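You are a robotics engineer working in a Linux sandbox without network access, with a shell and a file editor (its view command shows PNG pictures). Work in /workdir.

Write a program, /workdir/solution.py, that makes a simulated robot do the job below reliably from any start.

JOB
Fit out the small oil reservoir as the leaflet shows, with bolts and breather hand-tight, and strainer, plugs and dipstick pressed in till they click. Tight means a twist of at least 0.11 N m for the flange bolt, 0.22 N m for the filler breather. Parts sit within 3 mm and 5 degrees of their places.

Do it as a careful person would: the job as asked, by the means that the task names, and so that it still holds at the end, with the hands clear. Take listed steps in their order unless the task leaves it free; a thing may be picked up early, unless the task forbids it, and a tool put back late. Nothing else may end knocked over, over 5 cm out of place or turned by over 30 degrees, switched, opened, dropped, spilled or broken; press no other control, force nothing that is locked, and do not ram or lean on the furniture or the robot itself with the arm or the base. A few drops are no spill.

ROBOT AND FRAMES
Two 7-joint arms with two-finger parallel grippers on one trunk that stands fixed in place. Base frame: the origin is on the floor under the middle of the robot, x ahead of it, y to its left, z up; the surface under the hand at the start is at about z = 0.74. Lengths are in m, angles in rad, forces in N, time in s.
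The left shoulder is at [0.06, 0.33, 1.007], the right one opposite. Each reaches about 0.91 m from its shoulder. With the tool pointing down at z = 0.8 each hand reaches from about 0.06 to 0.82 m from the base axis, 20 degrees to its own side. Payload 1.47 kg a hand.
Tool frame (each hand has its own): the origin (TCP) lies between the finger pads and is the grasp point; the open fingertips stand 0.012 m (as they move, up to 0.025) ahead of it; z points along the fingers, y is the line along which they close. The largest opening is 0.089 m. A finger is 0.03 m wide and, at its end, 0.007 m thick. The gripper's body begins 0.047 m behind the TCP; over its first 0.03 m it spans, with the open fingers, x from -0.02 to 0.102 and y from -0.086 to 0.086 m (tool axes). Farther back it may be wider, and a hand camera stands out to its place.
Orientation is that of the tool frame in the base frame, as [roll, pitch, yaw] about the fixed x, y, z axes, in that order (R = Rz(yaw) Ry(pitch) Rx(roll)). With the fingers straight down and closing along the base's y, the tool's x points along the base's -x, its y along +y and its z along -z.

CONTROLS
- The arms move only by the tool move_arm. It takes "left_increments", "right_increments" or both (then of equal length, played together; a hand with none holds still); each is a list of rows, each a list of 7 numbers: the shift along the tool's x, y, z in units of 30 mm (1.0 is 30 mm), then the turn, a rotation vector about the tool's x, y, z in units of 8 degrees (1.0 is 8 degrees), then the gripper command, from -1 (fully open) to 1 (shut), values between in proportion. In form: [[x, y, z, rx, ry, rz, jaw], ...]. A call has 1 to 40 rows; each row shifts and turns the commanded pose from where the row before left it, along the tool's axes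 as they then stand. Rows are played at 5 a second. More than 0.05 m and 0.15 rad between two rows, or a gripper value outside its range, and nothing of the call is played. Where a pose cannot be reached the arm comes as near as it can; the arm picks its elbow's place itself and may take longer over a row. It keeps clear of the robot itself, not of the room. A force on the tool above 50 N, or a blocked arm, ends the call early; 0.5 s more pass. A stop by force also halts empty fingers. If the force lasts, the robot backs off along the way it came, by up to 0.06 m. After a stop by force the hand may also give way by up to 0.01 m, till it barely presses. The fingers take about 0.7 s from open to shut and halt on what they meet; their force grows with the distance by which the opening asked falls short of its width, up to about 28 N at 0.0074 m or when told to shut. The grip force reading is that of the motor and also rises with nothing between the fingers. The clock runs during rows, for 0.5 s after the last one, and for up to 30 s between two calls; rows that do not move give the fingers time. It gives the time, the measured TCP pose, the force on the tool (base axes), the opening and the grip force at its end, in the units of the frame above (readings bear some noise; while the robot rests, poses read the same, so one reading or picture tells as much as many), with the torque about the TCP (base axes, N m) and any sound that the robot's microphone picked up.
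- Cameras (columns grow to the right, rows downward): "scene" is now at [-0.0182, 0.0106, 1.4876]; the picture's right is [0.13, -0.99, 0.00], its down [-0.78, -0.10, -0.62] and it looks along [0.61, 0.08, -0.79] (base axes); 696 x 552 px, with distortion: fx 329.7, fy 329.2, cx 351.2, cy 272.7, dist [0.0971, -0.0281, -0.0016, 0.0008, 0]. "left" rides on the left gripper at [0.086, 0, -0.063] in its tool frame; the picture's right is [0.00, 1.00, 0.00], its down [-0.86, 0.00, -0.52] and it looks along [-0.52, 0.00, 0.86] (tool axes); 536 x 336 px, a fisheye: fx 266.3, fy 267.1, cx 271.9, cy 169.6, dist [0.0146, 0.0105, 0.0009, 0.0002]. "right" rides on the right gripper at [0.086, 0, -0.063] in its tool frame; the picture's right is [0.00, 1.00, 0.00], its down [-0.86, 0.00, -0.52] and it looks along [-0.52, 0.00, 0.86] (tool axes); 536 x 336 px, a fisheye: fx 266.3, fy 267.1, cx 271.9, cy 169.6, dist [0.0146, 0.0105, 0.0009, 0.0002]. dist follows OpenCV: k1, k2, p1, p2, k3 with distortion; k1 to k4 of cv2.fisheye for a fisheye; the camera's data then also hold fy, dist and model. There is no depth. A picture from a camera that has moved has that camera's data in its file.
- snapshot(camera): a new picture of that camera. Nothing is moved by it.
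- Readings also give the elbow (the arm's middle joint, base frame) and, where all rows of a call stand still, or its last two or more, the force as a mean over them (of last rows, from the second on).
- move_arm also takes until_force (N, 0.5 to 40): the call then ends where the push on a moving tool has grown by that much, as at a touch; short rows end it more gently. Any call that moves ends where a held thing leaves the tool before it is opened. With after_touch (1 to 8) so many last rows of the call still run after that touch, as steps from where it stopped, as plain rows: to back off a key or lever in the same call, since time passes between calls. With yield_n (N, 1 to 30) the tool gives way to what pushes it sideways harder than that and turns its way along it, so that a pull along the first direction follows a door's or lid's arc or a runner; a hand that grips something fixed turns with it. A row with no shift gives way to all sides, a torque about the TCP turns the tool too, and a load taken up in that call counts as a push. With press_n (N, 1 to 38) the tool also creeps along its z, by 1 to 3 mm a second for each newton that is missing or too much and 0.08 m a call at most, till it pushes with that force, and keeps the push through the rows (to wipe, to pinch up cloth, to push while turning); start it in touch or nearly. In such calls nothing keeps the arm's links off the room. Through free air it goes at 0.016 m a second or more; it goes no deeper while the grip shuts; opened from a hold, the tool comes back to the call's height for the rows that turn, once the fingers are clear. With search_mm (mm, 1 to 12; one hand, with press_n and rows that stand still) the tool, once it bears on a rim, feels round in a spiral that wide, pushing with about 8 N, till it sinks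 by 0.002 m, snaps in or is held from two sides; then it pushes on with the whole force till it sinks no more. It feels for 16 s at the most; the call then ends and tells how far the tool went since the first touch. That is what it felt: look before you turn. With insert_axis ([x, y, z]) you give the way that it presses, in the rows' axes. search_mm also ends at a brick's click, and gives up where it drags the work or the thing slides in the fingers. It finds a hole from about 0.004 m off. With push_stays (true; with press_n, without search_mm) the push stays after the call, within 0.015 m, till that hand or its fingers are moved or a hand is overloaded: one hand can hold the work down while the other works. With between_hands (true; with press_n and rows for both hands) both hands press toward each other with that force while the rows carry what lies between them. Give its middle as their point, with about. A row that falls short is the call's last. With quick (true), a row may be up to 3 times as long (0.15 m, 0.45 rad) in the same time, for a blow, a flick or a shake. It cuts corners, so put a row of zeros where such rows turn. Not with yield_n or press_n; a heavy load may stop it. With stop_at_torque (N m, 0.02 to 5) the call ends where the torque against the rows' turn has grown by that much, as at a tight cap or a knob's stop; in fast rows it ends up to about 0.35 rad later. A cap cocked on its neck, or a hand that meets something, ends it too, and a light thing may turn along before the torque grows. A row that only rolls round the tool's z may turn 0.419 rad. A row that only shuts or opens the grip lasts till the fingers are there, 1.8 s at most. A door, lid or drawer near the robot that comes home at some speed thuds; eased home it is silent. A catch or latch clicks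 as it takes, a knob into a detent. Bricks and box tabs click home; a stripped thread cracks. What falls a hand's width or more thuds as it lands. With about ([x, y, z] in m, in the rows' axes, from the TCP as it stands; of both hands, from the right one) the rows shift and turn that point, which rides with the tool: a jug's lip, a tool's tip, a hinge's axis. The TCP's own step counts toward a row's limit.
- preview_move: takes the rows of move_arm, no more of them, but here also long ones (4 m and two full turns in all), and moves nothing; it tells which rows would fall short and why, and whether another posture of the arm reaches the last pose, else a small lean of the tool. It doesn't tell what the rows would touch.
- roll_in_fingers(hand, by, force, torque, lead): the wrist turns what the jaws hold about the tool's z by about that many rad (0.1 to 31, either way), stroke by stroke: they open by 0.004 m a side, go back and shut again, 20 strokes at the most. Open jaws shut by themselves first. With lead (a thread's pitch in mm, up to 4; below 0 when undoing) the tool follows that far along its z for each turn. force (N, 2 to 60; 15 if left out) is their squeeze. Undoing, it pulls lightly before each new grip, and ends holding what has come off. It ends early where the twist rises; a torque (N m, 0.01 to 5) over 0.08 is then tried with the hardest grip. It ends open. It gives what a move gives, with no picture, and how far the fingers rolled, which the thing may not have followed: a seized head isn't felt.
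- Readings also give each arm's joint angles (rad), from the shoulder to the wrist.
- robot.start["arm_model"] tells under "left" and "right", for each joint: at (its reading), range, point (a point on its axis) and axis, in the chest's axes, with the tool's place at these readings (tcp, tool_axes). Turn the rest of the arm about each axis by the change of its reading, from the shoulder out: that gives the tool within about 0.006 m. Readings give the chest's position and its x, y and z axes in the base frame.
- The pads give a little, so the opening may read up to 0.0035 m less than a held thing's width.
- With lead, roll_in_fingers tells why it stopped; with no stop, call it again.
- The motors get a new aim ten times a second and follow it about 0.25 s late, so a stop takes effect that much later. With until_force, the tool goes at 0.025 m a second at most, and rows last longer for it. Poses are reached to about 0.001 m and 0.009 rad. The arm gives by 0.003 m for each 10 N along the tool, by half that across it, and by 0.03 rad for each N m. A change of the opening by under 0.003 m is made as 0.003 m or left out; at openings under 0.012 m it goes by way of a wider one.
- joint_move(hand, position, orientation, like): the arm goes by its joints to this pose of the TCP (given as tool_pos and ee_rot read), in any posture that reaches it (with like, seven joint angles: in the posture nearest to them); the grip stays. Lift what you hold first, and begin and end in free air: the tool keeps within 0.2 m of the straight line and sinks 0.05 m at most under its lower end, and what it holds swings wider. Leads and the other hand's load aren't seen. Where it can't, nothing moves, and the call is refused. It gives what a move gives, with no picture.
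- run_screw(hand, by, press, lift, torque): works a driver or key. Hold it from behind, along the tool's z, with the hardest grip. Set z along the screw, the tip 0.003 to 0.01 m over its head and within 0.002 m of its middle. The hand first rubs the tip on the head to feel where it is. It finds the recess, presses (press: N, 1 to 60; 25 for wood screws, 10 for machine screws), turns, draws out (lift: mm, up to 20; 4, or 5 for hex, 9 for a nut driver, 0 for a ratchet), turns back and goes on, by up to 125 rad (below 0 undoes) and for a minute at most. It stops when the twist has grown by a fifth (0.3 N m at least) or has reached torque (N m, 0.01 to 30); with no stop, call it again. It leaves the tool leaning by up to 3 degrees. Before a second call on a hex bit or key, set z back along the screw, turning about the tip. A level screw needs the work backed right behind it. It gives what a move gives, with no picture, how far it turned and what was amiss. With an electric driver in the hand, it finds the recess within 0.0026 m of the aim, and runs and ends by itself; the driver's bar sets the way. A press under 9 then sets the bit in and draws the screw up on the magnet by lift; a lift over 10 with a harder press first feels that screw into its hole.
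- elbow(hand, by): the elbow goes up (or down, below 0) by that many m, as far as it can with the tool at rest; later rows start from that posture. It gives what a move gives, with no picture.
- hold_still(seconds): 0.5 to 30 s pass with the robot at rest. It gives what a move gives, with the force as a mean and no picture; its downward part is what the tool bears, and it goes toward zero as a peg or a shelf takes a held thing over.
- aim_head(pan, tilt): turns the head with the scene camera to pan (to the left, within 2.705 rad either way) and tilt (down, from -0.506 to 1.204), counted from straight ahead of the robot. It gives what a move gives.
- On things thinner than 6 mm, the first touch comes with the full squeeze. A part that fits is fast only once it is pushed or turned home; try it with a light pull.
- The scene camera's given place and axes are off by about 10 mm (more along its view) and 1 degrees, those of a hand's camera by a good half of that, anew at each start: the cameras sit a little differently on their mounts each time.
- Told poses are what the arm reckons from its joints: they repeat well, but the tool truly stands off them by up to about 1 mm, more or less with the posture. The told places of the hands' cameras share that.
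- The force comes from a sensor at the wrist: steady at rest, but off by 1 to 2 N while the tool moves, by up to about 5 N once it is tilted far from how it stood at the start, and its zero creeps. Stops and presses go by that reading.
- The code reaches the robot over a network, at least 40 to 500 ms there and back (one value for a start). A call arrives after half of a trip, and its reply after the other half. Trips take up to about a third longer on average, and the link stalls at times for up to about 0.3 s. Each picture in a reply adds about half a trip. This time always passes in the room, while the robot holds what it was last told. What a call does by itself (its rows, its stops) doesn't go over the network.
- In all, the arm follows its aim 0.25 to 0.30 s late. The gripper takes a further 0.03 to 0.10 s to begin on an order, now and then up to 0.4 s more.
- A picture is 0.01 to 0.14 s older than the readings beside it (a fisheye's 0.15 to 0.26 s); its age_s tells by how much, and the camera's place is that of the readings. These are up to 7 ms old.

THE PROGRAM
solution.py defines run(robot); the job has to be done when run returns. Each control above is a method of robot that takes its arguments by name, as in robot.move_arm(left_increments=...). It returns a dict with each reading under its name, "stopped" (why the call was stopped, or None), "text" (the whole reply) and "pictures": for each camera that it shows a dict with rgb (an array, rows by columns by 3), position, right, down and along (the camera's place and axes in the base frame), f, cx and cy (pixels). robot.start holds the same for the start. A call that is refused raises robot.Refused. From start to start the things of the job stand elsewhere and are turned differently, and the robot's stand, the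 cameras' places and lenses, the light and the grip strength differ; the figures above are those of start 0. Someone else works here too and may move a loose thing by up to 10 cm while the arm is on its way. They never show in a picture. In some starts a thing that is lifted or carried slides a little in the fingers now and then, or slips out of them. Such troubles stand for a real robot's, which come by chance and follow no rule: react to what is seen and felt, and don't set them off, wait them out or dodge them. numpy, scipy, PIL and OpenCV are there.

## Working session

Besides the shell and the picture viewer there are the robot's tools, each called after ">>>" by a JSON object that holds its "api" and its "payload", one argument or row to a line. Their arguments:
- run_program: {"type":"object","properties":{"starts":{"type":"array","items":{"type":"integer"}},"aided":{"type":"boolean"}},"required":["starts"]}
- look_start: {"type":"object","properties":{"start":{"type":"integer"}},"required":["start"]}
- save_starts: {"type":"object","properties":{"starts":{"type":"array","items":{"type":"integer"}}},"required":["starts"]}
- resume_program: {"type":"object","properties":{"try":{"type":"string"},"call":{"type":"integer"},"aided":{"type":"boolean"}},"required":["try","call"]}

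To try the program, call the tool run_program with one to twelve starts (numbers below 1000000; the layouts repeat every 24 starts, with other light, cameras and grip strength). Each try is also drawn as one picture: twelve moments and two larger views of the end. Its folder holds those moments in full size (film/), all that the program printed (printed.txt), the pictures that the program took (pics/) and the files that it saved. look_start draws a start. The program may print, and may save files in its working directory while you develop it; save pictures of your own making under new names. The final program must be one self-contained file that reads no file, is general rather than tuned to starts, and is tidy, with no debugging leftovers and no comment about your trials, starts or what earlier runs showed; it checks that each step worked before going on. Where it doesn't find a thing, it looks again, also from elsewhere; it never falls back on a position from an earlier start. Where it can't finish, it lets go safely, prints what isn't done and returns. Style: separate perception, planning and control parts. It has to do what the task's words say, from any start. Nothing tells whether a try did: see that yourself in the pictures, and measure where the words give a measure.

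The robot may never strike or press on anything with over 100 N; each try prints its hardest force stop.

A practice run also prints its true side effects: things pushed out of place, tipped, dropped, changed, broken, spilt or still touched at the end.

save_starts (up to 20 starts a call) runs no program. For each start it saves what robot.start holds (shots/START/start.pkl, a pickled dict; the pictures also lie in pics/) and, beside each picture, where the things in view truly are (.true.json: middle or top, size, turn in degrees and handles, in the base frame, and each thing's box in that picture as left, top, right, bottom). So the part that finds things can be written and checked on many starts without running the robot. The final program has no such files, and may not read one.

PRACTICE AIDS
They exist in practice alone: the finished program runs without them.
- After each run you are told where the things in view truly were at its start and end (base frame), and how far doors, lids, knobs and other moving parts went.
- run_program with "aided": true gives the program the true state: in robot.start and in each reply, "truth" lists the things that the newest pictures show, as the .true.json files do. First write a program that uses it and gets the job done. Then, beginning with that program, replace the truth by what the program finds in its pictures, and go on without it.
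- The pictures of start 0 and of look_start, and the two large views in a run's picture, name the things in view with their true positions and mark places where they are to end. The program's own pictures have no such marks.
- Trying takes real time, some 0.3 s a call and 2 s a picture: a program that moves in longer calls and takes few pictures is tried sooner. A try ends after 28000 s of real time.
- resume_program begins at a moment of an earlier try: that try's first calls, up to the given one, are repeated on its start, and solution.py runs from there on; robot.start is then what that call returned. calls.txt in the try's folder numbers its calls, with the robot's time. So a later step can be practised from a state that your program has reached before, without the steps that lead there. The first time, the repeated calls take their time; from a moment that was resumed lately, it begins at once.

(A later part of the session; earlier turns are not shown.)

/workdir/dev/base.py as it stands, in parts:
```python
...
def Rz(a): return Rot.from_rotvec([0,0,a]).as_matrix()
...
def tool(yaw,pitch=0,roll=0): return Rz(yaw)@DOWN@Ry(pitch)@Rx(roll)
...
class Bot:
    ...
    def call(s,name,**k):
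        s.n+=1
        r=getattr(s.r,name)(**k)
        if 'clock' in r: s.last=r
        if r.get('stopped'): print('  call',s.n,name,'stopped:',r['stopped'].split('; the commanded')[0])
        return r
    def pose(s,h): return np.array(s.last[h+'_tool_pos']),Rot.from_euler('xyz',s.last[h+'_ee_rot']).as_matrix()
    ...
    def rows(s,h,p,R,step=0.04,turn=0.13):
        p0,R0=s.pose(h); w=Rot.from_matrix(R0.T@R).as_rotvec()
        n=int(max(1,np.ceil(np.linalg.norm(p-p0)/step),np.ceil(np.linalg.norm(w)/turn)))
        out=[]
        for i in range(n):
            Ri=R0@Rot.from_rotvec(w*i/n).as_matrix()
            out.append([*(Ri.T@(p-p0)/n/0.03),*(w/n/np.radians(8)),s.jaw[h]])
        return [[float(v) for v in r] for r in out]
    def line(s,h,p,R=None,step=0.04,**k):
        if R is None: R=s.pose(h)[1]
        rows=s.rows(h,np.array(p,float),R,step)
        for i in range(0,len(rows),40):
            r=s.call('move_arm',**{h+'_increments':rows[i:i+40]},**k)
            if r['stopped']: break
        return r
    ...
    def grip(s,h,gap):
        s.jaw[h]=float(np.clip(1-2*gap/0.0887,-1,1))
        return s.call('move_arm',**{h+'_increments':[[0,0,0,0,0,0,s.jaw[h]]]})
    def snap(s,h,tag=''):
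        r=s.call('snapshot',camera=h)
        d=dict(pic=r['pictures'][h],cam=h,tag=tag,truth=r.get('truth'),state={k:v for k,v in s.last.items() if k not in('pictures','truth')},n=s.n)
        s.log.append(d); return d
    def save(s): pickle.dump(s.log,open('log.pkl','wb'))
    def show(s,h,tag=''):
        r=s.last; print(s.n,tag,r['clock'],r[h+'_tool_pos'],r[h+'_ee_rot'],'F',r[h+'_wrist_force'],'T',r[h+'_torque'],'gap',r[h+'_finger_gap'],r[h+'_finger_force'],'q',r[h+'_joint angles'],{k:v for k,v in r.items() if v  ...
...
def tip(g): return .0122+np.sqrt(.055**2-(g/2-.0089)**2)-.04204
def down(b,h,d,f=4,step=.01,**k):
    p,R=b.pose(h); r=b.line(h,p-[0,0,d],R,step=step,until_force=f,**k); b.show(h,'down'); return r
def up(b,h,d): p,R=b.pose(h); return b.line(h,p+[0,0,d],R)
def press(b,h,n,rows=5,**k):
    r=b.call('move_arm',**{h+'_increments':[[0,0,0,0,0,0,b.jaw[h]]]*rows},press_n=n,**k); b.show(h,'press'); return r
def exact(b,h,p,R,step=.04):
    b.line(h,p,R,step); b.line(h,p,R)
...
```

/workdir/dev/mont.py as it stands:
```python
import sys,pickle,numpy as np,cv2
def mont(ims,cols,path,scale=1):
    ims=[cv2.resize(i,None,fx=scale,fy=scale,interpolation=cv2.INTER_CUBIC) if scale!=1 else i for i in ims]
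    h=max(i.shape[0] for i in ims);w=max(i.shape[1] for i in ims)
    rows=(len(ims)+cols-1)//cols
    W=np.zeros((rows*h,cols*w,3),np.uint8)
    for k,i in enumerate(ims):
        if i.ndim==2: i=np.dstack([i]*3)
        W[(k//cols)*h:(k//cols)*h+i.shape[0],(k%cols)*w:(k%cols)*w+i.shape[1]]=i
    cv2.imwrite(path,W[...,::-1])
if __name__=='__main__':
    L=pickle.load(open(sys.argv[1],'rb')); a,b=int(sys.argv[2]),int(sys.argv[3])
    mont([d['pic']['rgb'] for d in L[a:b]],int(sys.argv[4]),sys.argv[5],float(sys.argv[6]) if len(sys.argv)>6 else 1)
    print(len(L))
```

```bash
cd /workdir; for d in runs/01[2-5]*; do echo == $d; sed -e 's/ q \[[^]]*\]//' -e 's/\] \[[^]]*\] F/] F/' $d/printed.txt | grep -v 'stopped in row' | cut -c1-200; done
```

```text
== runs/012_start2
[('blue port plug', [0.464, -0.487, 0.752])]
4 grip red 11.3 [0.6142, -0.0636, 0.7795] F [0.1, -0.2, 0.0] T [0.02, 0.02, 0.01] gap 0.0195 27.5 {}
9 down 19.9 [0.4261, -0.1138, 0.9239] F [0.3, -0.5, 0.6] T [0.07, 0.03, 0.0] gap 0.0195 28.4 {}
      down [([0.426, -0.114, 0.896], 12.0, 0, [0.884, 0.908])]
      let go [([0.426, -0.114, 0.896], 12.0, 0, [0.884, 0.908])]
17 down 27.2 [0.4271, -0.1128, 0.9315] F [-0.2, -0.4, 0.6] T [0.03, -0.03, 0.0] gap 0.0 22.6 {}
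18 press 29.6 [0.4293, -0.1127, 0.9287] F [-2.2, -4.1, 14.6] T [-0.11, 0.14, 0.0] gap 0.0 23.2 {}
19 press 31.9 [0.4295, -0.1128, 0.9284] F [-4.0, -4.8, 23.0] T [-0.14, 0.21, 0.01] gap 0.0 23.0 {}
20 press 34.3 [0.4299, -0.1129, 0.928] F [-6.5, -6.4, 28.7] T [-0.2, 0.29, 0.01] gap 0.0 22.9 {}
21 press 36.6 [0.4301, -0.1128, 0.9279] F [-7.9, -7.3, 32.5] T [-0.26, 0.34, 0.0] gap 0.0 23.1 {}
22 press 39.0 [0.4303, -0.1127, 0.9277] F [-9.9, -8.8, 37.6] T [-0.3, 0.42, 0.01] gap 0.0 22.8 {}
      done [([0.427, -0.114, 0.891], 12.0, 9, [0.877, 0.905])]
28 grip blue 49.3 [0.4642, -0.4872, 0.779] F [0.4, -0.4, -0.3] T [0.05, 0.06, 0.0] gap 0.0245 27.7 {}
33 down 58.2 [0.5141, -0.1144, 0.9204] F [0.8, 0.2, -0.7] T [0.0, 0.03, 0.01] gap 0.0245 27.6 {}
      down [([0.514, -0.114, 0.894], -79.0, 0, [0.882, 0.906])]
35 press 60.8 [0.5137, -0.1145, 0.9171] F [-1.5, -2.0, 15.1] T [0.06, 0.07, 0.01] gap 0.0245 28.2 {}
36 press 63.2 [0.5138, -0.1147, 0.9123] F [-1.4, -1.2, 21.7] T [0.0, 0.1, 0.01] gap 0.0245 28.2 {'heard': 'snap'}
      done [([0.514, -0.114, 0.886], -79.0, 0, [0.874, 0.898])]
43 grip dipstick 72.1 [0.4756, -0.1732, 0.8748] F [0.6, -0.2, 0.3] T [0.04, 0.08, 0.0] gap 0.0239 27.6 {}
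      over [([0.47, 0.093, 0.946], -91.0, 0, [0.89, 1.002])]
49 down 85.7 [0.4704, 0.0944, 0.9221] F [0.1, -0.1, 0.6] T [0.02, 0.01, 0.0] gap 0.0239 27.6 {}
      down [([0.47, 0.094, 0.855], -91.0, 0, [0.799, 0.912])]
call 50
51 press 88.4 [0.4703, 0.0943, 0.9218] F [-4.4, -5.3, 15.2] T [-0.16, 0.22, 0.0] gap 0.0239 27.5 {}
52 press 90.7 [0.4702, 0.0943, 0.9208] F [-7.3, -8.4, 22.8] T [-0.21, 0.32, 0.03] gap 0.0239 28.3 {'heard': 'snap'}
      done [([0.47, 0.094, 0.854], -91.0, 0, [0.798, 0.91])]
== runs/012_start26
[('blue port plug', [0.464, -0.487, 0.752])]
4 grip red 6.2 [0.4694, -0.1142, 1.0613] F [0.1, 0.1, 0.2] T [-0.01, 0.02, 0.01] gap 0.0 20.9 {}
9 down 16.9 [0.4265, -0.1136, 0.9084] F [0.1, -0.2, 0.6] T [-0.03, 0.01, 0.01] gap 0.0 21.2 {}
      down []
      let go []
17 down 24.9 [0.426, -0.113, 0.9239] F [0.2, 0.0, 0.1] T [-0.01, 0.02, 0.01] gap 0.0 22.3 {}
18 press 27.3 [0.4264, -0.1134, 0.9084] F [-2.2, -2.4, 14.3] T [0.08, 0.07, 0.02] gap 0.0 23.1 {}
19 press 29.7 [0.4264, -0.1134, 0.9084] F [-3.3, -3.5, 21.7] T [0.02, 0.13, 0.02] gap 0.0 22.4 {}
20 press 32.0 [0.4264, -0.1134, 0.9084] F [-4.2, -4.4, 27.5] T [-0.03, 0.17, 0.01] gap 0.0 22.5 {}
21 press 34.4 [0.4264, -0.1134, 0.9084] F [-5.1, -5.2, 33.2] T [-0.09, 0.22, 0.02] gap 0.0 22.5 {}
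22 press 36.8 [0.4263, -0.1134, 0.9084] F [-5.7, -5.9, 37.0] T [-0.14, 0.23, 0.03] gap 0.0 22.4 {}
      done []
28 grip blue 47.0 [0.4632, -0.4874, 0.7789] F [0.0, -0.1, -0.2] T [0.02, 0.0, 0.01] gap 0.0244 27.8 {}
33 down 57.5 [0.5141, -0.114, 0.9213] F [0.4, -0.3, 0.0] T [0.02, 0.01, 0.01] gap 0.0244 28.0 {}
      down [([0.514, -0.113, 0.895], -80.0, 4, [0.881, 0.908])]
35 press 60.3 [0.5142, -0.1139, 0.9177] F [0.3, -0.3, 14.2] T [-0.01, 0.05, 0.01] gap 0.0244 27.7 {}
36 press 62.6 [0.5142, -0.1145, 0.913] F [-2.0, -2.6, 21.2] T [0.05, 0.08, 0.02] gap 0.0244 28.1 {'heard': 'snap'}
      done [([0.514, -0.114, 0.887], -80.0, 2, [0.874, 0.899])]
43 grip dipstick 72.0 [0.4759, -0.1734, 0.8752] F [0.1, 0.0, -0.1] T [-0.01, 0.02, 0.02] gap 0.024 28.1 {}
      over [([0.471, 0.094, 0.946], -91.0, 1, [0.89, 1.003])]
49 down 86.3 [0.4701, 0.0943, 0.9228] F [0.1, -0.7, 0.5] T [0.0, 0.0, 0.01] gap 0.024 27.9 {}
      down [([0.47, 0.094, 0.855], -91.0, 1, [0.799, 0.912])]
call 50
51 press 89.1 [0.4702, 0.0943, 0.9224] F [-5.9, -6.4, 15.2] T [-0.18, 0.23, 0.01] gap 0.024 28.0 {}
52 press 91.5 [0.4703, 0.0937, 0.9212] F [-8.5, -8.6, 21.4] T [-0.18, 0.31, 0.02] gap 0.024 28.1 {'heard': 'snap'}
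      done [([0.47, 0.094, 0.854], -91.0, 0, [0.798, 0.91])]
== runs/012_start50
[('blue port plug', [0.464, -0.487, 0.752])]
4 grip red 10.9 [0.6138, -0.0641, 0.7784] F [0.1, 0.3, 0.1] T [-0.02, 0.02, 0.0] gap 0.0196 27.9 {}
9 down 19.4 [0.4266, -0.113, 0.9214] F [-0.4, -0.4, 0.2] T [0.0, 0.02, -0.01] gap 0.0196 27.7 {}
      down [([0.427, -0.112, 0.895], 13.0, 1, [0.883, 0.907])]
      let go [([0.426, -0.113, 0.895], 13.0, 3, [0.882, 0.907])]
17 down 26.2 [0.4268, -0.1133, 0.93] F [-0.2, 0.1, 0.1] T [0.0, -0.03, 0.0] gap 0.0 23.0 {}
18 press 28.4 [0.4286, -0.1134, 0.9269] F [-2.8, -3.4, 15.0] T [-0.2, 0.08, 0.01] gap 0.0 22.7 {}
19 press 30.7 [0.4289, -0.1132, 0.9266] F [-4.0, -5.0, 21.8] T [-0.26, 0.12, 0.01] gap 0.0 22.2 {}
20 press 32.9 [0.4294, -0.1132, 0.9264] F [-7.1, -6.9, 29.3] T [-0.36, 0.23, 0.01] gap 0.0 22.5 {}
21 press 35.2 [0.4296, -0.1131, 0.9262] F [-8.7, -7.9, 32.9] T [-0.4, 0.27, 0.02] gap 0.0 22.9 {}
22 press 37.4 [0.4298, -0.113, 0.926] F [-10.9, -9.2, 38.1] T [-0.46, 0.32, 0.01] gap 0.0 22.0 {}
      done [([0.427, -0.114, 0.89], 13.0, 7, [0.877, 0.904])]
28 grip blue 47.1 [0.4633, -0.4875, 0.7793] F [-0.2, 0.3, 0.3] T [-0.03, -0.02, -0.01] gap 0.0244 28.1 {}
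33 down 55.4 [0.5136, -0.114, 0.9241] F [-0.5, -0.2, 0.1] T [-0.03, 0.06, 0.0] gap 0.0244 27.9 {}
      down [([0.514, -0.114, 0.895], -79.0, 0, [0.883, 0.907])]
35 press 57.8 [0.5135, -0.1141, 0.9205] F [-0.6, -0.9, 14.2] T [-0.06, 0.03, 0.01] gap 0.0244 27.9 {}
36 press 60.1 [0.513, -0.1144, 0.9197] F [-0.9, -0.8, 20.4] T [-0.07, -0.02, 0.02] gap 0.0244 28.2 {}
37 press 62.3 [0.5129, -0.1143, 0.919] F [-1.9, -0.6, 27.4] T [-0.11, 0.05, 0.01] gap 0.0244 28.4 {}
38 press 64.6 [0.513, -0.1143, 0.9146] F [-2.3, -0.3, 33.1] T [-0.13, 0.11, -0.02] gap 0.0244 28.0 {'heard': 'snap'}
      done [([0.514, -0.114, 0.886], -79.0, 0, [0.874, 0.898])]
45 grip dipstick 73.5 [0.4758, -0.1732, 0.8749] F [-0.2, 0.3, 0.1] T [-0.05, -0.01, 0.01] gap 0.0239 28.2 {}
      over [([0.471, 0.094, 0.946], -91.0, 0, [0.89, 1.002])]
51 down 80.3 [0.4712, 0.0948, 1.0112] F [1.4, -0.7, -0.1] T [0.09, 0.17, 0.02] gap 0.0239 27.7 {}
      down [([0.471, 0.095, 0.944], -91.0, 0, [0.888, 1.001])]
call 52
53 press 82.8 [0.4714, 0.0948, 0.9642] F [-0.1, 0.3, -0.1] T [-0.04, -0.02, 0.01] gap 0.0239 27.7 {}
54 press 84.4 [0.4707, 0.0946, 0.953] F [0.0, 0.2, 0.1] T [-0.04, -0.01, 0.0] gap 0.0239 27.6 {'right hand out of reach, approached as far as the arm can': "row 2 (row 2: the arm would meet the robot'
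55 press 86.8 [0.47, 0.0943, 0.9191] F [-7.2, -7.2, 17.1] T [-0.22, 0.27, -0.01] gap 0.0239 27.9 {'heard': 'snap'}
      done [([0.47, 0.094, 0.854], -92.0, 0, [0.798, 0.91])]
== runs/012_start74
[('blue port plug', [0.464, -0.487, 0.752])]
4 grip red 11.9 [0.6141, -0.0637, 0.7783] F [0.1, 0.2, 0.1] T [-0.03, 0.01, 0.0] gap 0.0198 28.1 {}
9 down 22.0 [0.4264, -0.1142, 0.9212] F [0.7, 0.1, -0.1] T [-0.06, -0.02, 0.0] gap 0.0198 27.8 {}
      down [([0.426, -0.114, 0.895], 12.0, 2, [0.883, 0.908])]
      let go [([0.426, -0.114, 0.895], 12.0, 2, [0.883, 0.908])]
17 down 31.5 [0.4262, -0.1131, 0.9322] F [-0.2, 0.1, -0.3] T [-0.04, -0.04, 0.0] gap 0.0 22.6 {}
18 press 34.1 [0.4283, -0.1132, 0.928] F [-1.4, -3.5, 14.7] T [-0.25, -0.01, 0.01] gap 0.0 22.4 {}
19 press 36.7 [0.4287, -0.1131, 0.9278] F [-4.3, -5.4, 22.0] T [-0.34, 0.06, 0.02] gap 0.0 22.9 {}
20 press 39.3 [0.4292, -0.1131, 0.9274] F [-6.9, -7.1, 28.0] T [-0.4, 0.17, 0.01] gap 0.0 22.9 {}
21 press 41.8 [0.4294, -0.1131, 0.9272] F [-7.3, -8.2, 33.0] T [-0.46, 0.19, 0.02] gap 0.0 22.7 {}
22 press 44.4 [0.4296, -0.1131, 0.9271] F [-9.6, -9.7, 38.5] T [-0.5, 0.26, 0.02] gap 0.0 22.2 {}
      done [([0.427, -0.114, 0.891], 12.0, 8, [0.877, 0.904])]
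28 grip blue 56.1 [0.4642, -0.4871, 0.7782] F [-0.2, 0.2, -0.2] T [-0.05, -0.03, 0.0] gap 0.0243 28.4 {}
33 down 66.1 [0.5142, -0.1137, 0.9208] F [0.0, 0.4, -0.3] T [-0.08, -0.02, 0.0] gap 0.0243 27.6 {}
      down [([0.514, -0.114, 0.895], -79.0, 3, [0.882, 0.907])]
35 press 69.4 [0.5142, -0.1136, 0.9177] F [-2.9, -1.1, 14.7] T [-0.13, 0.08, 0.01] gap 0.0243 28.5 {}
36 press 71.9 [0.5138, -0.1137, 0.9167] F [-0.5, -0.5, 20.8] T [-0.1, 0.02, 0.0] gap 0.0243 28.0 {}
37 press 74.5 [0.5142, -0.1148, 0.9116] F [-1.3, 0.1, 26.1] T [-0.09, 0.03, 0.01] gap 0.0243 27.4 {'heard': 'snap'}
      done [([0.514, -0.114, 0.886], -79.0, 0, [0.874, 0.898])]
44 grip dipstick 85.0 [0.476, -0.1732, 0.8749] F [-0.2, 0.4, -0.1] T [-0.05, -0.03, 0.01] gap 0.0239 27.7 {}
      over [([0.47, 0.095, 0.947], -91.0, 0, [0.89, 1.003])]
50 down 100.1 [0.4706, 0.0939, 0.9223] F [-0.2, 0.2, 0.2] T [-0.04, -0.04, 0.02] gap 0.0239 28.0 {}
      down [([0.47, 0.094, 0.855], -91.0, 0, [0.799, 0.912])]
call 51
52 press 103.3 [0.4705, 0.0939, 0.922] F [-3.8, -4.4, 14.3] T [-0.2, 0.07, 0.01] gap 0.0239 27.7 {}
53 press 105.9 [0.4706, 0.0939, 0.921] F [-6.3, -7.3, 21.6] T [-0.21, 0.14, 0.0] gap 0.0239 27.1 {'heard': 'snap'}
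      done [([0.47, 0.094, 0.854], -91.0, 0, [0.798, 0.91])]
```

```bash
cd /workdir; python3 - <<'E'
import sys; sys.path.insert(0,'dev')
from met import *
L=pickle.load(open('runs/005_start2/log.pkl','rb'))
mont([d['pic']['rgb'] for d in L[24:30]],2,'tmp/a.png',1.6)
E
```

```text
(no output)
```

View /workdir/tmp/a.png

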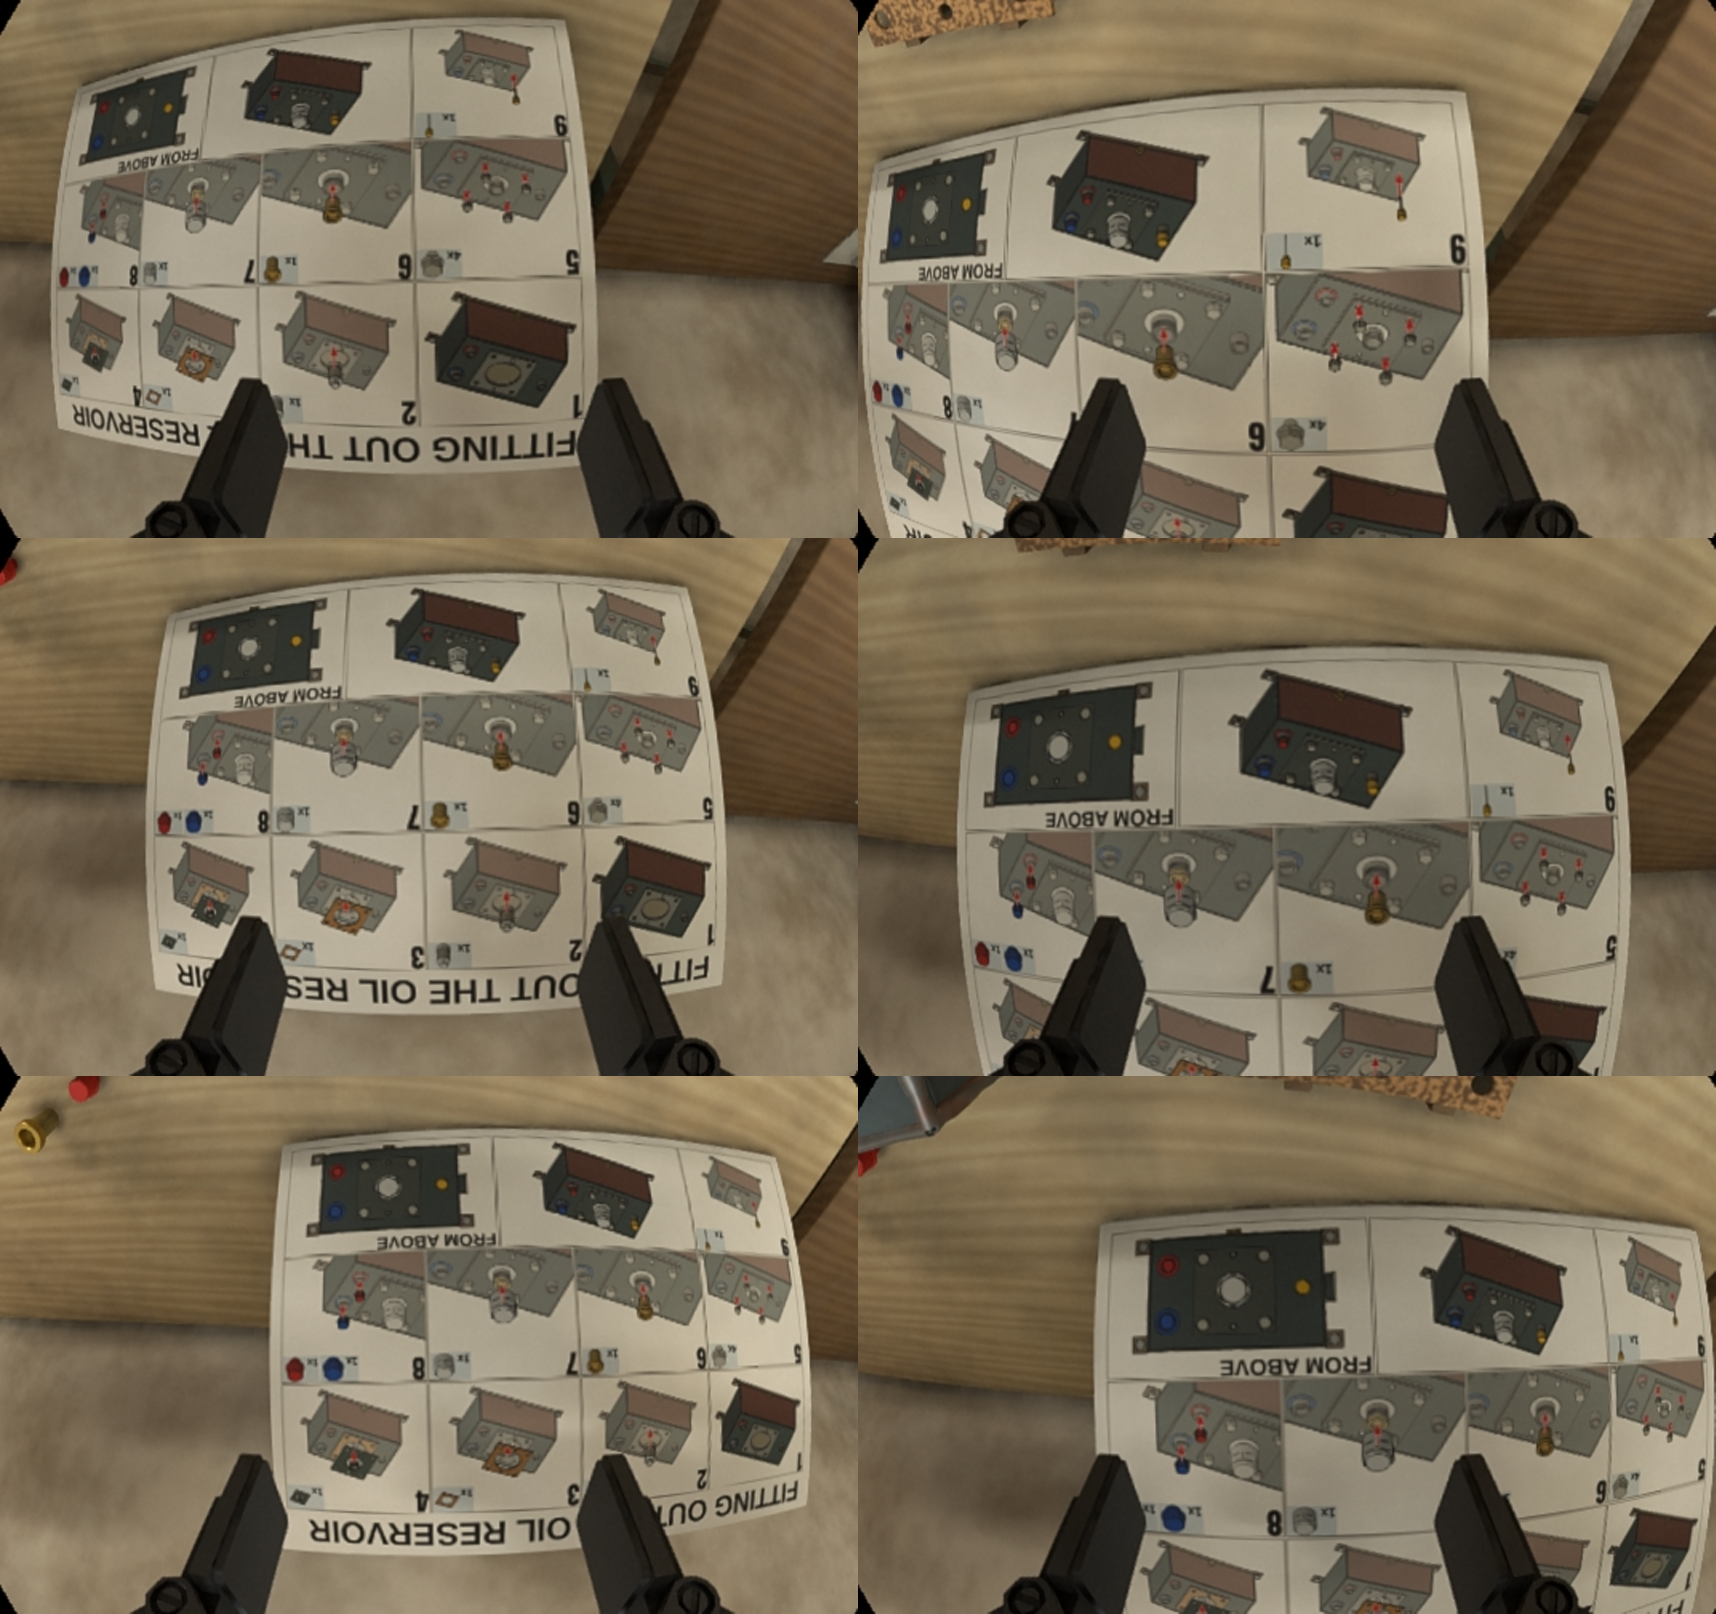

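```bash
cd /workdir; cat > dev/e6.py <<'E'
TK=np.array([.4700,-.0095,0])
def run(robot):
    b=Bot(robot); h='right'; b.n=80
    def T(name,tag=''):
        t=b.snap(h,tag)['truth']; print('     ',tag,[(x['centre'],x['yaw'],x['tilt']) for x in t if name in x['name'] and np.hypot(*(np.array(x['centre'])-b.pose(h)[0])[:2])<.04 and 'stand' not in x['name'] and 'holder' not in x['name']])
    def pick(xy,z,w,yaw,name,lift=.97,lean=0):
        R=tool(np.radians(yaw),np.radians(lean)); p=np.array([*xy,z+.004])-R[:,2]*(tip(w)-.004); b.jaw[h]=1-2*(w+.02)/.0887
        b.line(h,[*p[:2],1.0],R); exact(b,h,p,R,.02); b.grip(h,0); b.show(h,'grip '+name); b.line(h,[*p[:2],lift],R)
    def roll(**k):
        r=b.call('roll_in_fingers',hand=h,**k); b.show(h,'roll'); return r
    def turn(c,ang,dz,step,**k):
        p,R=b.pose(h); n=int(np.ceil(abs(ang)/step)); rows=[]
        for i in range(n):
            p1=c+Rz(ang/n)@(p-c)+[0,0,dz/n]; R1=Rz(ang/n)@R
            rows.append([float(v) for v in [*(R.T@(p1-p)/.03),*(Rot.from_matrix(R.T@R1).as_rotvec()/np.radians(8)),b.jaw[h]]]); p,R=p1,R1
        return b.call('move_arm',**{h+'_increments':rows},**k)
    for i,(xy,yaw,hole,lean,own) in enumerate([((.457,-.404),-48-60,(1,1),10,0),((.341,-.445),-93,(-1,1),0,1),((.257,-.332),-23-60,(1,-1),10,1)]):
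        pick(xy,.7545+.0026*lean/10,.017,yaw,'bolt',lean=lean)
        R=tool(np.radians(-90),np.radians(lean)); c=TK+[hole[0]*.0508,hole[1]*.0468,.882+.0145+.004+.0026*lean/10]; p=c-R[:,2]*(tip(.017)-.004)
        b.line(h,[*p[:2],.97],R); exact(b,h,p+[0,0,.004],R); down(b,h,.016,3,.004); T('bolt','down')
        if not own:
            for k in range(3):
                r=roll(by=31,lead=1.5,torque=.16,force=20); T('bolt')
                if 'twist' in r['text'] or r['stopped']: break
        else:
            S=np.pi if lean==0 else 2*np.pi/3
            for k in range(14):
                p,R=b.pose(h)
                r=turn(c,-S,-.0015*S/2/np.pi,.4 if lean==0 else .14,stop_at_torque=.06); b.show(h,'stroke')
                if r['stopped']:
                    T('bolt','stop')
                    for j in range(3):
                        r=turn(c,-.4,0,.03,stop_at_torque=.15); b.show(h,'tighten'); b.call('hold_still',seconds=.5); b.show(h,'still'); T('bolt')
                        if r['stopped']: break
                    break
                b.grip(h,.028); turn(c,S,0,.4 if lean==0 else .14); b.grip(h,0)
                if k%3==0: T('bolt')
        b.grip(h,.035); up(b,h,.05); T('bolt','done')
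    R=tool(np.radians(-90))
    for xy,w,name,port in [((.614,-.064),.02,'red',(-.0438,-.1038))]:
        pick(xy,.7535,w,-180,name,1.0)
        p=TK+[*port,.8833+.0135+tip(w)]; b.line(h,[p[0],p[1],1.0],R); exact(b,h,p+[0,0,.004],R); down(b,h,.02,3,.004); T(name,'down')
        for n in (15,22,28,33,38):
            r=press(b,h,n,8,yield_n=1); T(name)
            if r.get('heard'): break
        b.grip(h,.04); up(b,h,.06); T(name,'done')
    b.save()
E
cat dev/base.py dev/e6.py > solution.py
```

```text
(no output)
```

>>> {"api": "resume_program", "payload": {
  "try": "runs/009_start2",
  "call": 80,
  "aided": true
}}

```text
start 2: the program ran to its end; ended at 397 s after 122 calls; force stops 0; side effects: none; picture: runs/013_start2/film.png
truly, at the start (base frame, m): cork gasket middle [0.528, 0.241, 0.755], turned -91.0 degrees; cover plate middle [0.36, 0.259, 0.753], turned -179.0 degrees; filler screen middle [0.639, -0.129, 0.758], turned -71.0 degrees; suction strainer middle [0.454, 0.46, 0.761], turned 131.0 degrees; flange bolt middle [0.457, -0.404, 0.752], turned -48.0 degrees; flange bolt middle [0.257, -0.332, 0.752], turned -23.0 degrees; flange bolt middle [0.341, -0.445, 0.752], turned -93.0 degrees; flange bolt middle [0.33, -0.034, 0.752], turned 80.0 degrees; filler breather middle [0.3, 0.021, 0.763], turned -172.0 degrees; blue port plug middle [0.464, -0.487, 0.752], turned -169.0 degrees; dipstick middle [0.476, -0.173, 0.808], turned -91.0 degrees; gasket rest middle [0.528, 0.241, 0.747], turned -91.0 degrees; dipstick stand middle [0.476, -0.173, 0.79], turned -91.0 degrees; bolt holder middle [0.35, -0.305, 0.751], turned -90.0 degrees; leaflet middle [0.756, 0.315, 0.873], turned -82.0 degrees
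truly, at the end (base frame, m): cork gasket middle [0.47, -0.01, 0.877], turned -90.0 degrees; cover plate middle [0.47, -0.01, 0.892], turned -90.0 degrees; filler screen middle [0.639, -0.129, 0.758], turned -71.0 degrees; suction strainer middle [0.47, -0.01, 0.832], turned -72.0 degrees; flange bolt middle [0.521, 0.037, 0.882], turned 6.0 degrees; flange bolt middle [0.521, -0.057, 0.884], turned -22.0 degrees; flange bolt middle [0.419, 0.037, 0.882], turned -83.0 degrees; flange bolt middle [0.33, -0.034, 0.752], turned 80.0 degrees; filler breather middle [0.3, 0.021, 0.763], turned -172.0 degrees; red port plug middle [0.426, -0.114, 0.886], turned 13.0 degrees; blue port plug middle [0.464, -0.487, 0.752], turned -169.0 degrees; dipstick middle [0.476, -0.173, 0.808], turned -91.0 degrees; dipstick stand middle [0.476, -0.173, 0.79], turned -91.0 degrees; bolt holder middle [0.35, -0.305, 0.751], turned -90.0 degrees; gasket rest middle [0.528, 0.241, 0.747], turned -91.0 degrees
 0)]
172 tighten 355.4 [0.5211, -0.0565, 0.9192] [3.136, -0.19, 0.421] F [0.2, -0.8, 0.1] T [0.04, 0.0, 0.01] gap 0.017 27.9 q [2.48, -0.506, -1.799, 2.023, -0.696, 0.911, 0.599] {}
173 still 356.6 [0.5211, -0.0565, 0.9192] [3.136, -0.19, 0.421] F [0.2, -0.7, 0.0] T [0.05, 0.01, 0.01] gap 0.017 28.3 q [2.48, -0.508, -1.799, 2.023, -0.696, 0.911, 0.599] {}
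       [([0.521, -0.057, 0.884], 23.0, 0)]
175 tighten 360.4 [0.5212, -0.0566, 0.919] [3.136, -0.19, 0.023] F [0.2, -0.5, 0.7] T [0.05, 0.07, 0.0] gap 0.017 28.2 q [2.594, -0.431, -1.908, 1.998, -0.66, 0.937, 0.988] {}
176 still 361.6 [0.5212, -0.0566, 0.919] [3.136, -0.19, 0.023] F [0.3, -0.6, 0.7] T [0.03, 0.07, -0.01] gap 0.017 27.8 q [2.594, -0.431, -1.908, 1.998, -0.66, 0.937, 0.988] {}
       [([0.521, -0.057, 0.884], 1.0, 0)]
178 tighten 365.5 [0.5213, -0.0568, 0.9189] [3.136, -0.188, -0.379] F [0.2, -0.4, 0.1] T [-0.02, 0.06, 0.0] gap 0.017 27.6 q [2.728, -0.412, -2.018, 1.941, -0.644, 1.016, 1.386] {}
179 still 366.7 [0.5212, -0.0568, 0.9189] [3.136, -0.188, -0.379] F [0.2, -0.5, 0.1] T [0.01, 0.04, -0.02] gap 0.017 27.8 q [2.728, -0.412, -2.018, 1.941, -0.644, 1.016, 1.386] {}
       [([0.521, -0.057, 0.884], -22.0, 0)]
      done [([0.521, -0.057, 0.884], -22.0, 0)]
187 grip red 376.5 [0.6136, -0.0638, 0.7785] [3.14, -0.007, -0.002] F [0.5, 0.3, 0.2] T [-0.03, 0.02, -0.01] gap 0.0195 27.6 q [2.925, -0.965, -2.234, 1.543, -0.845, 1.056, 0.918] {}
  call 192 move_arm stopped: stopped in row 4 (right hand): the force on the tool changed by as much as was asked
192 down 385.4 [0.4259, -0.114, 0.9217] [3.14, -0.004, 1.57] F [-0.2, -0.2, 0.9] T [-0.04, -0.02, -0.01] gap 0.0195 28.2 q [2.101, -0.768, -1.351, 2.225, -0.796, 1.244, -0.426] {}
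      down [([0.426, -0.114, 0.895], 13.0, 0)]
194 press 388.0 [0.4262, -0.1139, 0.9182] [-3.136, 0.0, 1.571] F [0.4, -0.3, 15.3] T [-0.08, 0.05, 0.0] gap 0.0195 27.8 q [2.11, -0.763, -1.367, 2.224, -0.794, 1.239, -0.428] {}
       [([0.426, -0.114, 0.891], 13.0, 1)]
196 press 390.6 [0.426, -0.1138, 0.9171] [-3.14, -0.004, 1.571] F [0.1, -1.0, 22.5] T [-0.08, 0.04, 0.01] gap 0.0195 28.0 q [2.107, -0.763, -1.367, 2.231, -0.796, 1.23, -0.428] {}
       [([0.426, -0.114, 0.89], 13.0, 0)]
198 press 393.2 [0.426, -0.1141, 0.9117] [3.142, -0.005, 1.571] F [-1.3, -1.8, 27.4] T [0.02, 0.09, 0.0] gap 0.0195 27.4 q [2.108, -0.763, -1.379, 2.239, -0.805, 1.215, -0.426] {'heard': 'snap'}
       [([0.426, -0.114, 0.886], 13.0, 0)]
      done [([0.426, -0.114, 0.886], 13.0, 0)]
```

```bash
cd /workdir; d=$(ls -d runs/* | tail -1); sed -e 's/ q \[[^]]*\]//' $d/printed.txt | cut -c1-200
```

```text
84 grip bolt 116.0 [0.4567, -0.4081, 0.7829] [-3.138, -0.176, 1.257] F [0.1, 0.2, 0.2] T [-0.04, 0.04, 0.01] gap 0.017 27.7 {}
  call 89 move_arm stopped: stopped in row 5 (right hand): the force on the tool changed by as much as was asked
89 down 124.6 [0.5209, 0.0337, 0.918] [3.14, -0.173, 1.571] F [0.6, 0.0, 0.4] T [-0.01, 0.07, 0.01] gap 0.0167 27.2 {}
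      down [([0.521, 0.037, 0.887], -30.0, 0)]
91 roll 200.5 [0.5213, 0.0327, 0.9175] [-2.96, -0.014, 0.075] F [0.3, 0.1, 0.2] T [-0.02, 0.05, 0.01] gap 0.0264 0.1 {'fingers rolled': 17.837, 'strokes': 8}
       [([0.521, 0.037, 0.882], 5.0, 0)]
  call 93 roll_in_fingers stopped: the jaws are shut, and hold nothing
93 roll 203.3 [0.5203, 0.031, 0.9194] [-2.96, -0.014, 0.075] F [0.4, -0.4, 0.3] T [0.04, 0.06, 0.01] gap 0.0 20.9 {'fingers rolled': 0.0, 'strokes': 0}
       [([0.521, 0.037, 0.882], 5.0, 0)]
      done [([0.521, 0.037, 0.882], 6.0, 0)]
101 grip bolt 215.1 [0.3413, -0.445, 0.7799] [3.134, -0.003, 1.52] F [0.2, 0.1, 0.3] T [-0.03, 0.01, 0.0] gap 0.017 27.7 {}
  call 106 move_arm stopped: stopped in row 5 (right hand): the force on the tool changed by as much as was asked
106 down 224.1 [0.419, 0.0369, 0.9148] [-3.141, 0.002, 1.567] F [0.2, -0.3, 0.5] T [-0.02, 0.05, -0.01] gap 0.0167 27.7 {}
      down [([0.419, 0.037, 0.887], -90.0, 0)]
108 stroke 227.9 [0.4189, 0.0376, 0.9142] [-3.14, 0.002, -1.571] F [-2.5, -0.8, 0.6] T [-0.02, 0.01, 0.02] gap 0.0167 27.9 {}
       [([0.419, 0.037, 0.886], 90.0, 0)]
113 stroke 235.1 [0.4189, 0.0368, 0.9136] [-3.136, 0.001, -1.576] F [-1.7, 1.9, 0.3] T [-0.02, 0.1, 0.01] gap 0.0167 28.0 {}
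117 stroke 242.6 [0.4188, 0.036, 0.9125] [-3.138, 0.007, -1.573] F [-2.1, -1.4, 0.8] T [0.02, 0.13, 0.02] gap 0.0167 27.9 {}
121 stroke 250.3 [0.419, 0.0364, 0.9117] [-3.135, 0.007, -1.573] F [-0.1, -0.3, 0.3] T [-0.04, 0.01, -0.02] gap 0.0167 27.9 {}
       [([0.419, 0.037, 0.884], -90.0, 0)]
126 stroke 258.9 [0.4186, 0.036, 0.9113] [-3.128, 0.014, -1.574] F [-0.4, -0.3, 0.3] T [-0.01, 0.04, 0.01] gap 0.0167 27.7 {}
  call 130 move_arm stopped: stopped in row 8 (right hand): the torque grew by the amount asked
130 stroke 266.9 [0.4189, 0.0357, 0.9103] [-3.131, 0.012, -1.431] F [-1.7, -2.0, 0.8] T [0.09, 0.07, 0.02] gap 0.0167 27.5 {}
      stop [([0.419, 0.037, 0.882], -82.0, 0)]
  call 132 move_arm stopped: stopped in row 3 (right hand): the torque grew by the amount asked
132 tighten 268.3 [0.4189, 0.0359, 0.9103] [-3.131, 0.013, -1.445] F [1.2, 0.6, 0.4] T [-0.04, 0.07, -0.1] gap 0.0167 27.7 {}
133 still 269.5 [0.4189, 0.0359, 0.9103] [-3.131, 0.012, -1.441] F [-0.2, -0.8, 1.2] T [0.08, 0.11, -0.08] gap 0.0167 28.8 {}
       [([0.419, 0.037, 0.882], -83.0, 0)]
      done [([0.419, 0.037, 0.882], -83.0, 0)]
141 grip bolt 283.3 [0.2586, -0.336, 0.7817] [3.14, -0.169, 1.695] F [0.2, 0.5, -0.3] T [-0.08, 0.02, 0.01] gap 0.017 28.0 {}
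  call 146 move_arm stopped: stopped in row 5 (right hand): the force on the tool changed by as much as was asked
146 down 291.7 [0.521, -0.061, 0.9182] [-3.14, -0.172, 1.571] F [-0.1, 0.2, -0.1] T [-0.07, 0.04, 0.02] gap 0.0167 27.9 {}
      down [([0.521, -0.057, 0.887], -30.0, 0)]
148 stroke 296.6 [0.517, -0.0547, 0.9175] [3.14, -0.176, -0.522] F [2.7, -1.6, -2.0] T [0.06, 0.04, 0.02] gap 0.0167 28.0 {}
       [([0.521, -0.057, 0.886], -150.0, 0)]
153 stroke 308.2 [0.517, -0.0544, 0.9177] [3.139, -0.181, -0.524] F [5.4, 0.0, 0.0] T [-0.05, -0.12, 0.02] gap 0.0167 27.8 {}
157 stroke 320.1 [0.5175, -0.0549, 0.9176] [-3.14, -0.182, -0.518] F [6.0, 1.4, 0.1] T [-0.08, -0.03, 0.02] gap 0.0167 27.7 {}
161 stroke 331.6 [0.5186, -0.0555, 0.9186] [3.142, -0.182, -0.524] F [5.7, -1.1, -0.1] T [-0.07, -0.12, 0.0] gap 0.0167 28.4 {}
       [([0.521, -0.057, 0.885], -150.0, 0)]
166 stroke 342.5 [0.5208, -0.0567, 0.9184] [3.136, -0.185, -0.522] F [6.0, 1.0, 0.1] T [0.04, -0.04, 0.02] gap 0.0167 28.4 {}
  call 170 move_arm stopped: stopped in row 7 (right hand): the torque grew by the amount asked
170 stroke 351.6 [0.5211, -0.0563, 0.9192] [3.136, -0.19, 0.818] F [-0.2, 0.5, 0.7] T [-0.11, -0.01, -0.01] gap 0.017 27.9 {}
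      stop [([0.521, -0.057, 0.884], 46.0, 0)]
172 tighten 355.4 [0.5211, -0.0565, 0.9192] [3.136, -0.19, 0.421] F [0.2, -0.8, 0.1] T [0.04, 0.0, 0.01] gap 0.017 27.9 {}
173 still 356.6 [0.5211, -0.0565, 0.9192] [3.136, -0.19, 0.421] F [0.2, -0.7, 0.0] T [0.05, 0.01, 0.01] gap 0.017 28.3 {}
       [([0.521, -0.057, 0.884], 23.0, 0)]
175 tighten 360.4 [0.5212, -0.0566, 0.919] [3.136, -0.19, 0.023] F [0.2, -0.5, 0.7] T [0.05, 0.07, 0.0] gap 0.017 28.2 {}
176 still 361.6 [0.5212, -0.0566, 0.919] [3.136, -0.19, 0.023] F [0.3, -0.6, 0.7] T [0.03, 0.07, -0.01] gap 0.017 27.8 {}
       [([0.521, -0.057, 0.884], 1.0, 0)]
178 tighten 365.5 [0.5213, -0.0568, 0.9189] [3.136, -0.188, -0.379] F [0.2, -0.4, 0.1] T [-0.02, 0.06, 0.0] gap 0.017 27.6 {}
179 still 366.7 [0.5212, -0.0568, 0.9189] [3.136, -0.188, -0.379] F [0.2, -0.5, 0.1] T [0.01, 0.04, -0.02] gap 0.017 27.8 {}
       [([0.521, -0.057, 0.884], -22.0, 0)]
      done [([0.521, -0.057, 0.884], -22.0, 0)]
187 grip red 376.5 [0.6136, -0.0638, 0.7785] [3.14, -0.007, -0.002] F [0.5, 0.3, 0.2] T [-0.03, 0.02, -0.01] gap 0.0195 27.6 {}
  call 192 move_arm stopped: stopped in row 4 (right hand): the force on the tool changed by as much as was asked
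192 down 385.4 [0.4259, -0.114, 0.9217] [3.14, -0.004, 1.57] F [-0.2, -0.2, 0.9] T [-0.04, -0.02, -0.01] gap 0.0195 28.2 {}
      down [([0.426, -0.114, 0.895], 13.0, 0)]
194 press 388.0 [0.4262, -0.1139, 0.9182] [-3.136, 0.0, 1.571] F [0.4, -0.3, 15.3] T [-0.08, 0.05, 0.0] gap 0.0195 27.8 {}
       [([0.426, -0.114, 0.891], 13.0, 1)]
196 press 390.6 [0.426, -0.1138, 0.9171] [-3.14, -0.004, 1.571] F [0.1, -1.0, 22.5] T [-0.08, 0.04, 0.01] gap 0.0195 28.0 {}
       [([0.426, -0.114, 0.89], 13.0, 0)]
198 press 393.2 [0.426, -0.1141, 0.9117] [3.142, -0.005, 1.571] F [-1.3, -1.8, 27.4] T [0.02, 0.09, 0.0] gap 0.0195 27.4 {'heard': 'snap'}
       [([0.426, -0.114, 0.886], 13.0, 0)]
      done [([0.426, -0.114, 0.886], 13.0, 0)]
```

```bash
cd /workdir; grep -o '^[0-9]* [a-z ]*\|q \[[^]]*\]' runs/013_start2/printed.txt | grep -v '^ ' | paste - - | cut -c1-110; python3 - <<'E'
import pickle,numpy as np
st=pickle.load(open('/workdir/shots/2/start.pkl','rb'))
for h in('left','right'):
    m=st['arm_model'][h]
    for k,v in m.items(): print(h,k,np.round(v,3).tolist() if not isinstance(v,str) else v)
for s in range(24):
    st=pickle.load(open(f'/workdir/shots/{s}/start.pkl','rb'))
    print(s,st['left_tool_pos'],st['left_joint angles'][6],st['right_tool_pos'],st['right_joint angles'][6],st['chest position'],st['head pan, tilt'])
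E
```

```text
84 grip bolt 	q [-0.178, 0.143, -0.066, 2.484, 0.37, 0.536, -1.82]
89 down 	q [0.307, 0.379, 0.363, 1.751, 0.007, 0.929, -0.937]
91 roll 	q [0.433, 0.363, 0.213, 1.758, 0.091, 0.923, 0.501]
93 roll 	q [0.431, 0.356, 0.213, 1.761, 0.093, 0.927, 0.497]
101 grip bolt 	q [0.157, -0.161, -0.595, 2.84, -0.201, 0.436, -1.772]
106 down 	q [0.541, 0.202, 0.272, 1.953, -0.066, 0.995, -0.723]
108 stroke 	q [0.777, 0.195, 0.021, 1.957, -0.003, 0.986, 2.37]
113 stroke 	q [0.744, 0.194, 0.058, 1.963, -0.017, 0.981, 2.386]
117 stroke 	q [0.771, 0.192, 0.024, 1.969, -0.002, 0.976, 2.368]
121 stroke 	q [0.738, 0.192, 0.061, 1.972, -0.014, 0.969, 2.379]
126 stroke 	q [0.771, 0.183, 0.026, 1.986, -0.005, 0.953, 2.374]
130 stroke 	q [0.724, 0.187, 0.072, 1.984, -0.012, 0.955, 2.234]
132 tighten 	q [0.726, 0.188, 0.072, 1.983, -0.014, 0.956, 2.248]
133 still 	q [0.724, 0.188, 0.073, 1.983, -0.014, 0.956, 2.244]
141 grip bolt 	q [0.709, -1.218, -1.391, 3.054, -1.197, 1.157, -1.136]
146 down 	q [2.559, -0.466, -1.957, 1.95, -0.349, 0.942, -0.831]
148 stroke 	q [2.8, -0.384, -2.091, 1.93, -0.59, 1.026, 1.501]
153 stroke 	q [2.789, -0.393, -2.075, 1.929, -0.606, 1.033, 1.515]
157 stroke 	q [2.775, -0.396, -2.061, 1.932, -0.613, 1.028, 1.511]
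161 stroke 	q [2.773, -0.401, -2.058, 1.927, -0.618, 1.037, 1.517]
166 stroke 	q [2.773, -0.41, -2.056, 1.918, -0.628, 1.047, 1.52]
170 stroke 	q [2.416, -0.627, -1.721, 2.012, -0.745, 0.946, 0.209]
172 tighten 	q [2.48, -0.506, -1.799, 2.023, -0.696, 0.911, 0.599]
173 still 	q [2.48, -0.508, -1.799, 2.023, -0.696, 0.911, 0.599]
175 tighten 	q [2.594, -0.431, -1.908, 1.998, -0.66, 0.937, 0.988]
176 still 	q [2.594, -0.431, -1.908, 1.998, -0.66, 0.937, 0.988]
178 tighten 	q [2.728, -0.412, -2.018, 1.941, -0.644, 1.016, 1.386]
179 still 	q [2.728, -0.412, -2.018, 1.941, -0.644, 1.016, 1.386]
187 grip red 	q [2.925, -0.965, -2.234, 1.543, -0.845, 1.056, 0.918]
192 down 	q [2.101, -0.768, -1.351, 2.225, -0.796, 1.244, -0.426]
194 press 	q [2.11, -0.763, -1.367, 2.224, -0.794, 1.239, -0.428]
196 press 	q [2.107, -0.763, -1.367, 2.231, -0.796, 1.23, -0.428]
198 press 	q [2.108, -0.763, -1.379, 2.239, -0.805, 1.215, -0.426]
left at [1.45, -0.725, -0.811, 2.122, -0.502, 1.566, -2.357]
left range [[-3.054, 3.054], [-2.025, 2.059], [-3.054, 3.054], [-0.052, 3.159], [-3.054, 3.054], [-1.658, 3.107], [-3.054, 3.054]]
left point [[0.06, 0.33, 0.0], [0.06, 0.33, 0.0], [0.037, 0.523, 0.219], [0.078, 0.5, 0.243], [0.346, 0.285, 0.31], [0.346, 0.285, 0.31], [0.4, 0.231, 0.214]]
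left axis [[0.0, 0.0, -1.0], [0.993, 0.12, 0.0], [0.08, -0.658, -0.749], [0.619, 0.622, -0.48], [-0.708, 0.707, 0.003], [0.707, 0.708, 0.001], [-0.003, 0.001, 1.0]]Traceback (most recent call last):
  File "<stdin>", line 5, in <module>
    return _wrapfunc(a, 'round', decimals=decimals, out=out)
    return _wrapit(obj, method, *args, **kwds)
    result = getattr(arr, method)(*args, **kwds)
numpy._core._exceptions._UFuncOutputCastingError: Cannot cast ufunc 'multiply' output from dtype('float64') to dtype('bool') with casting rule 'same_kind'
```

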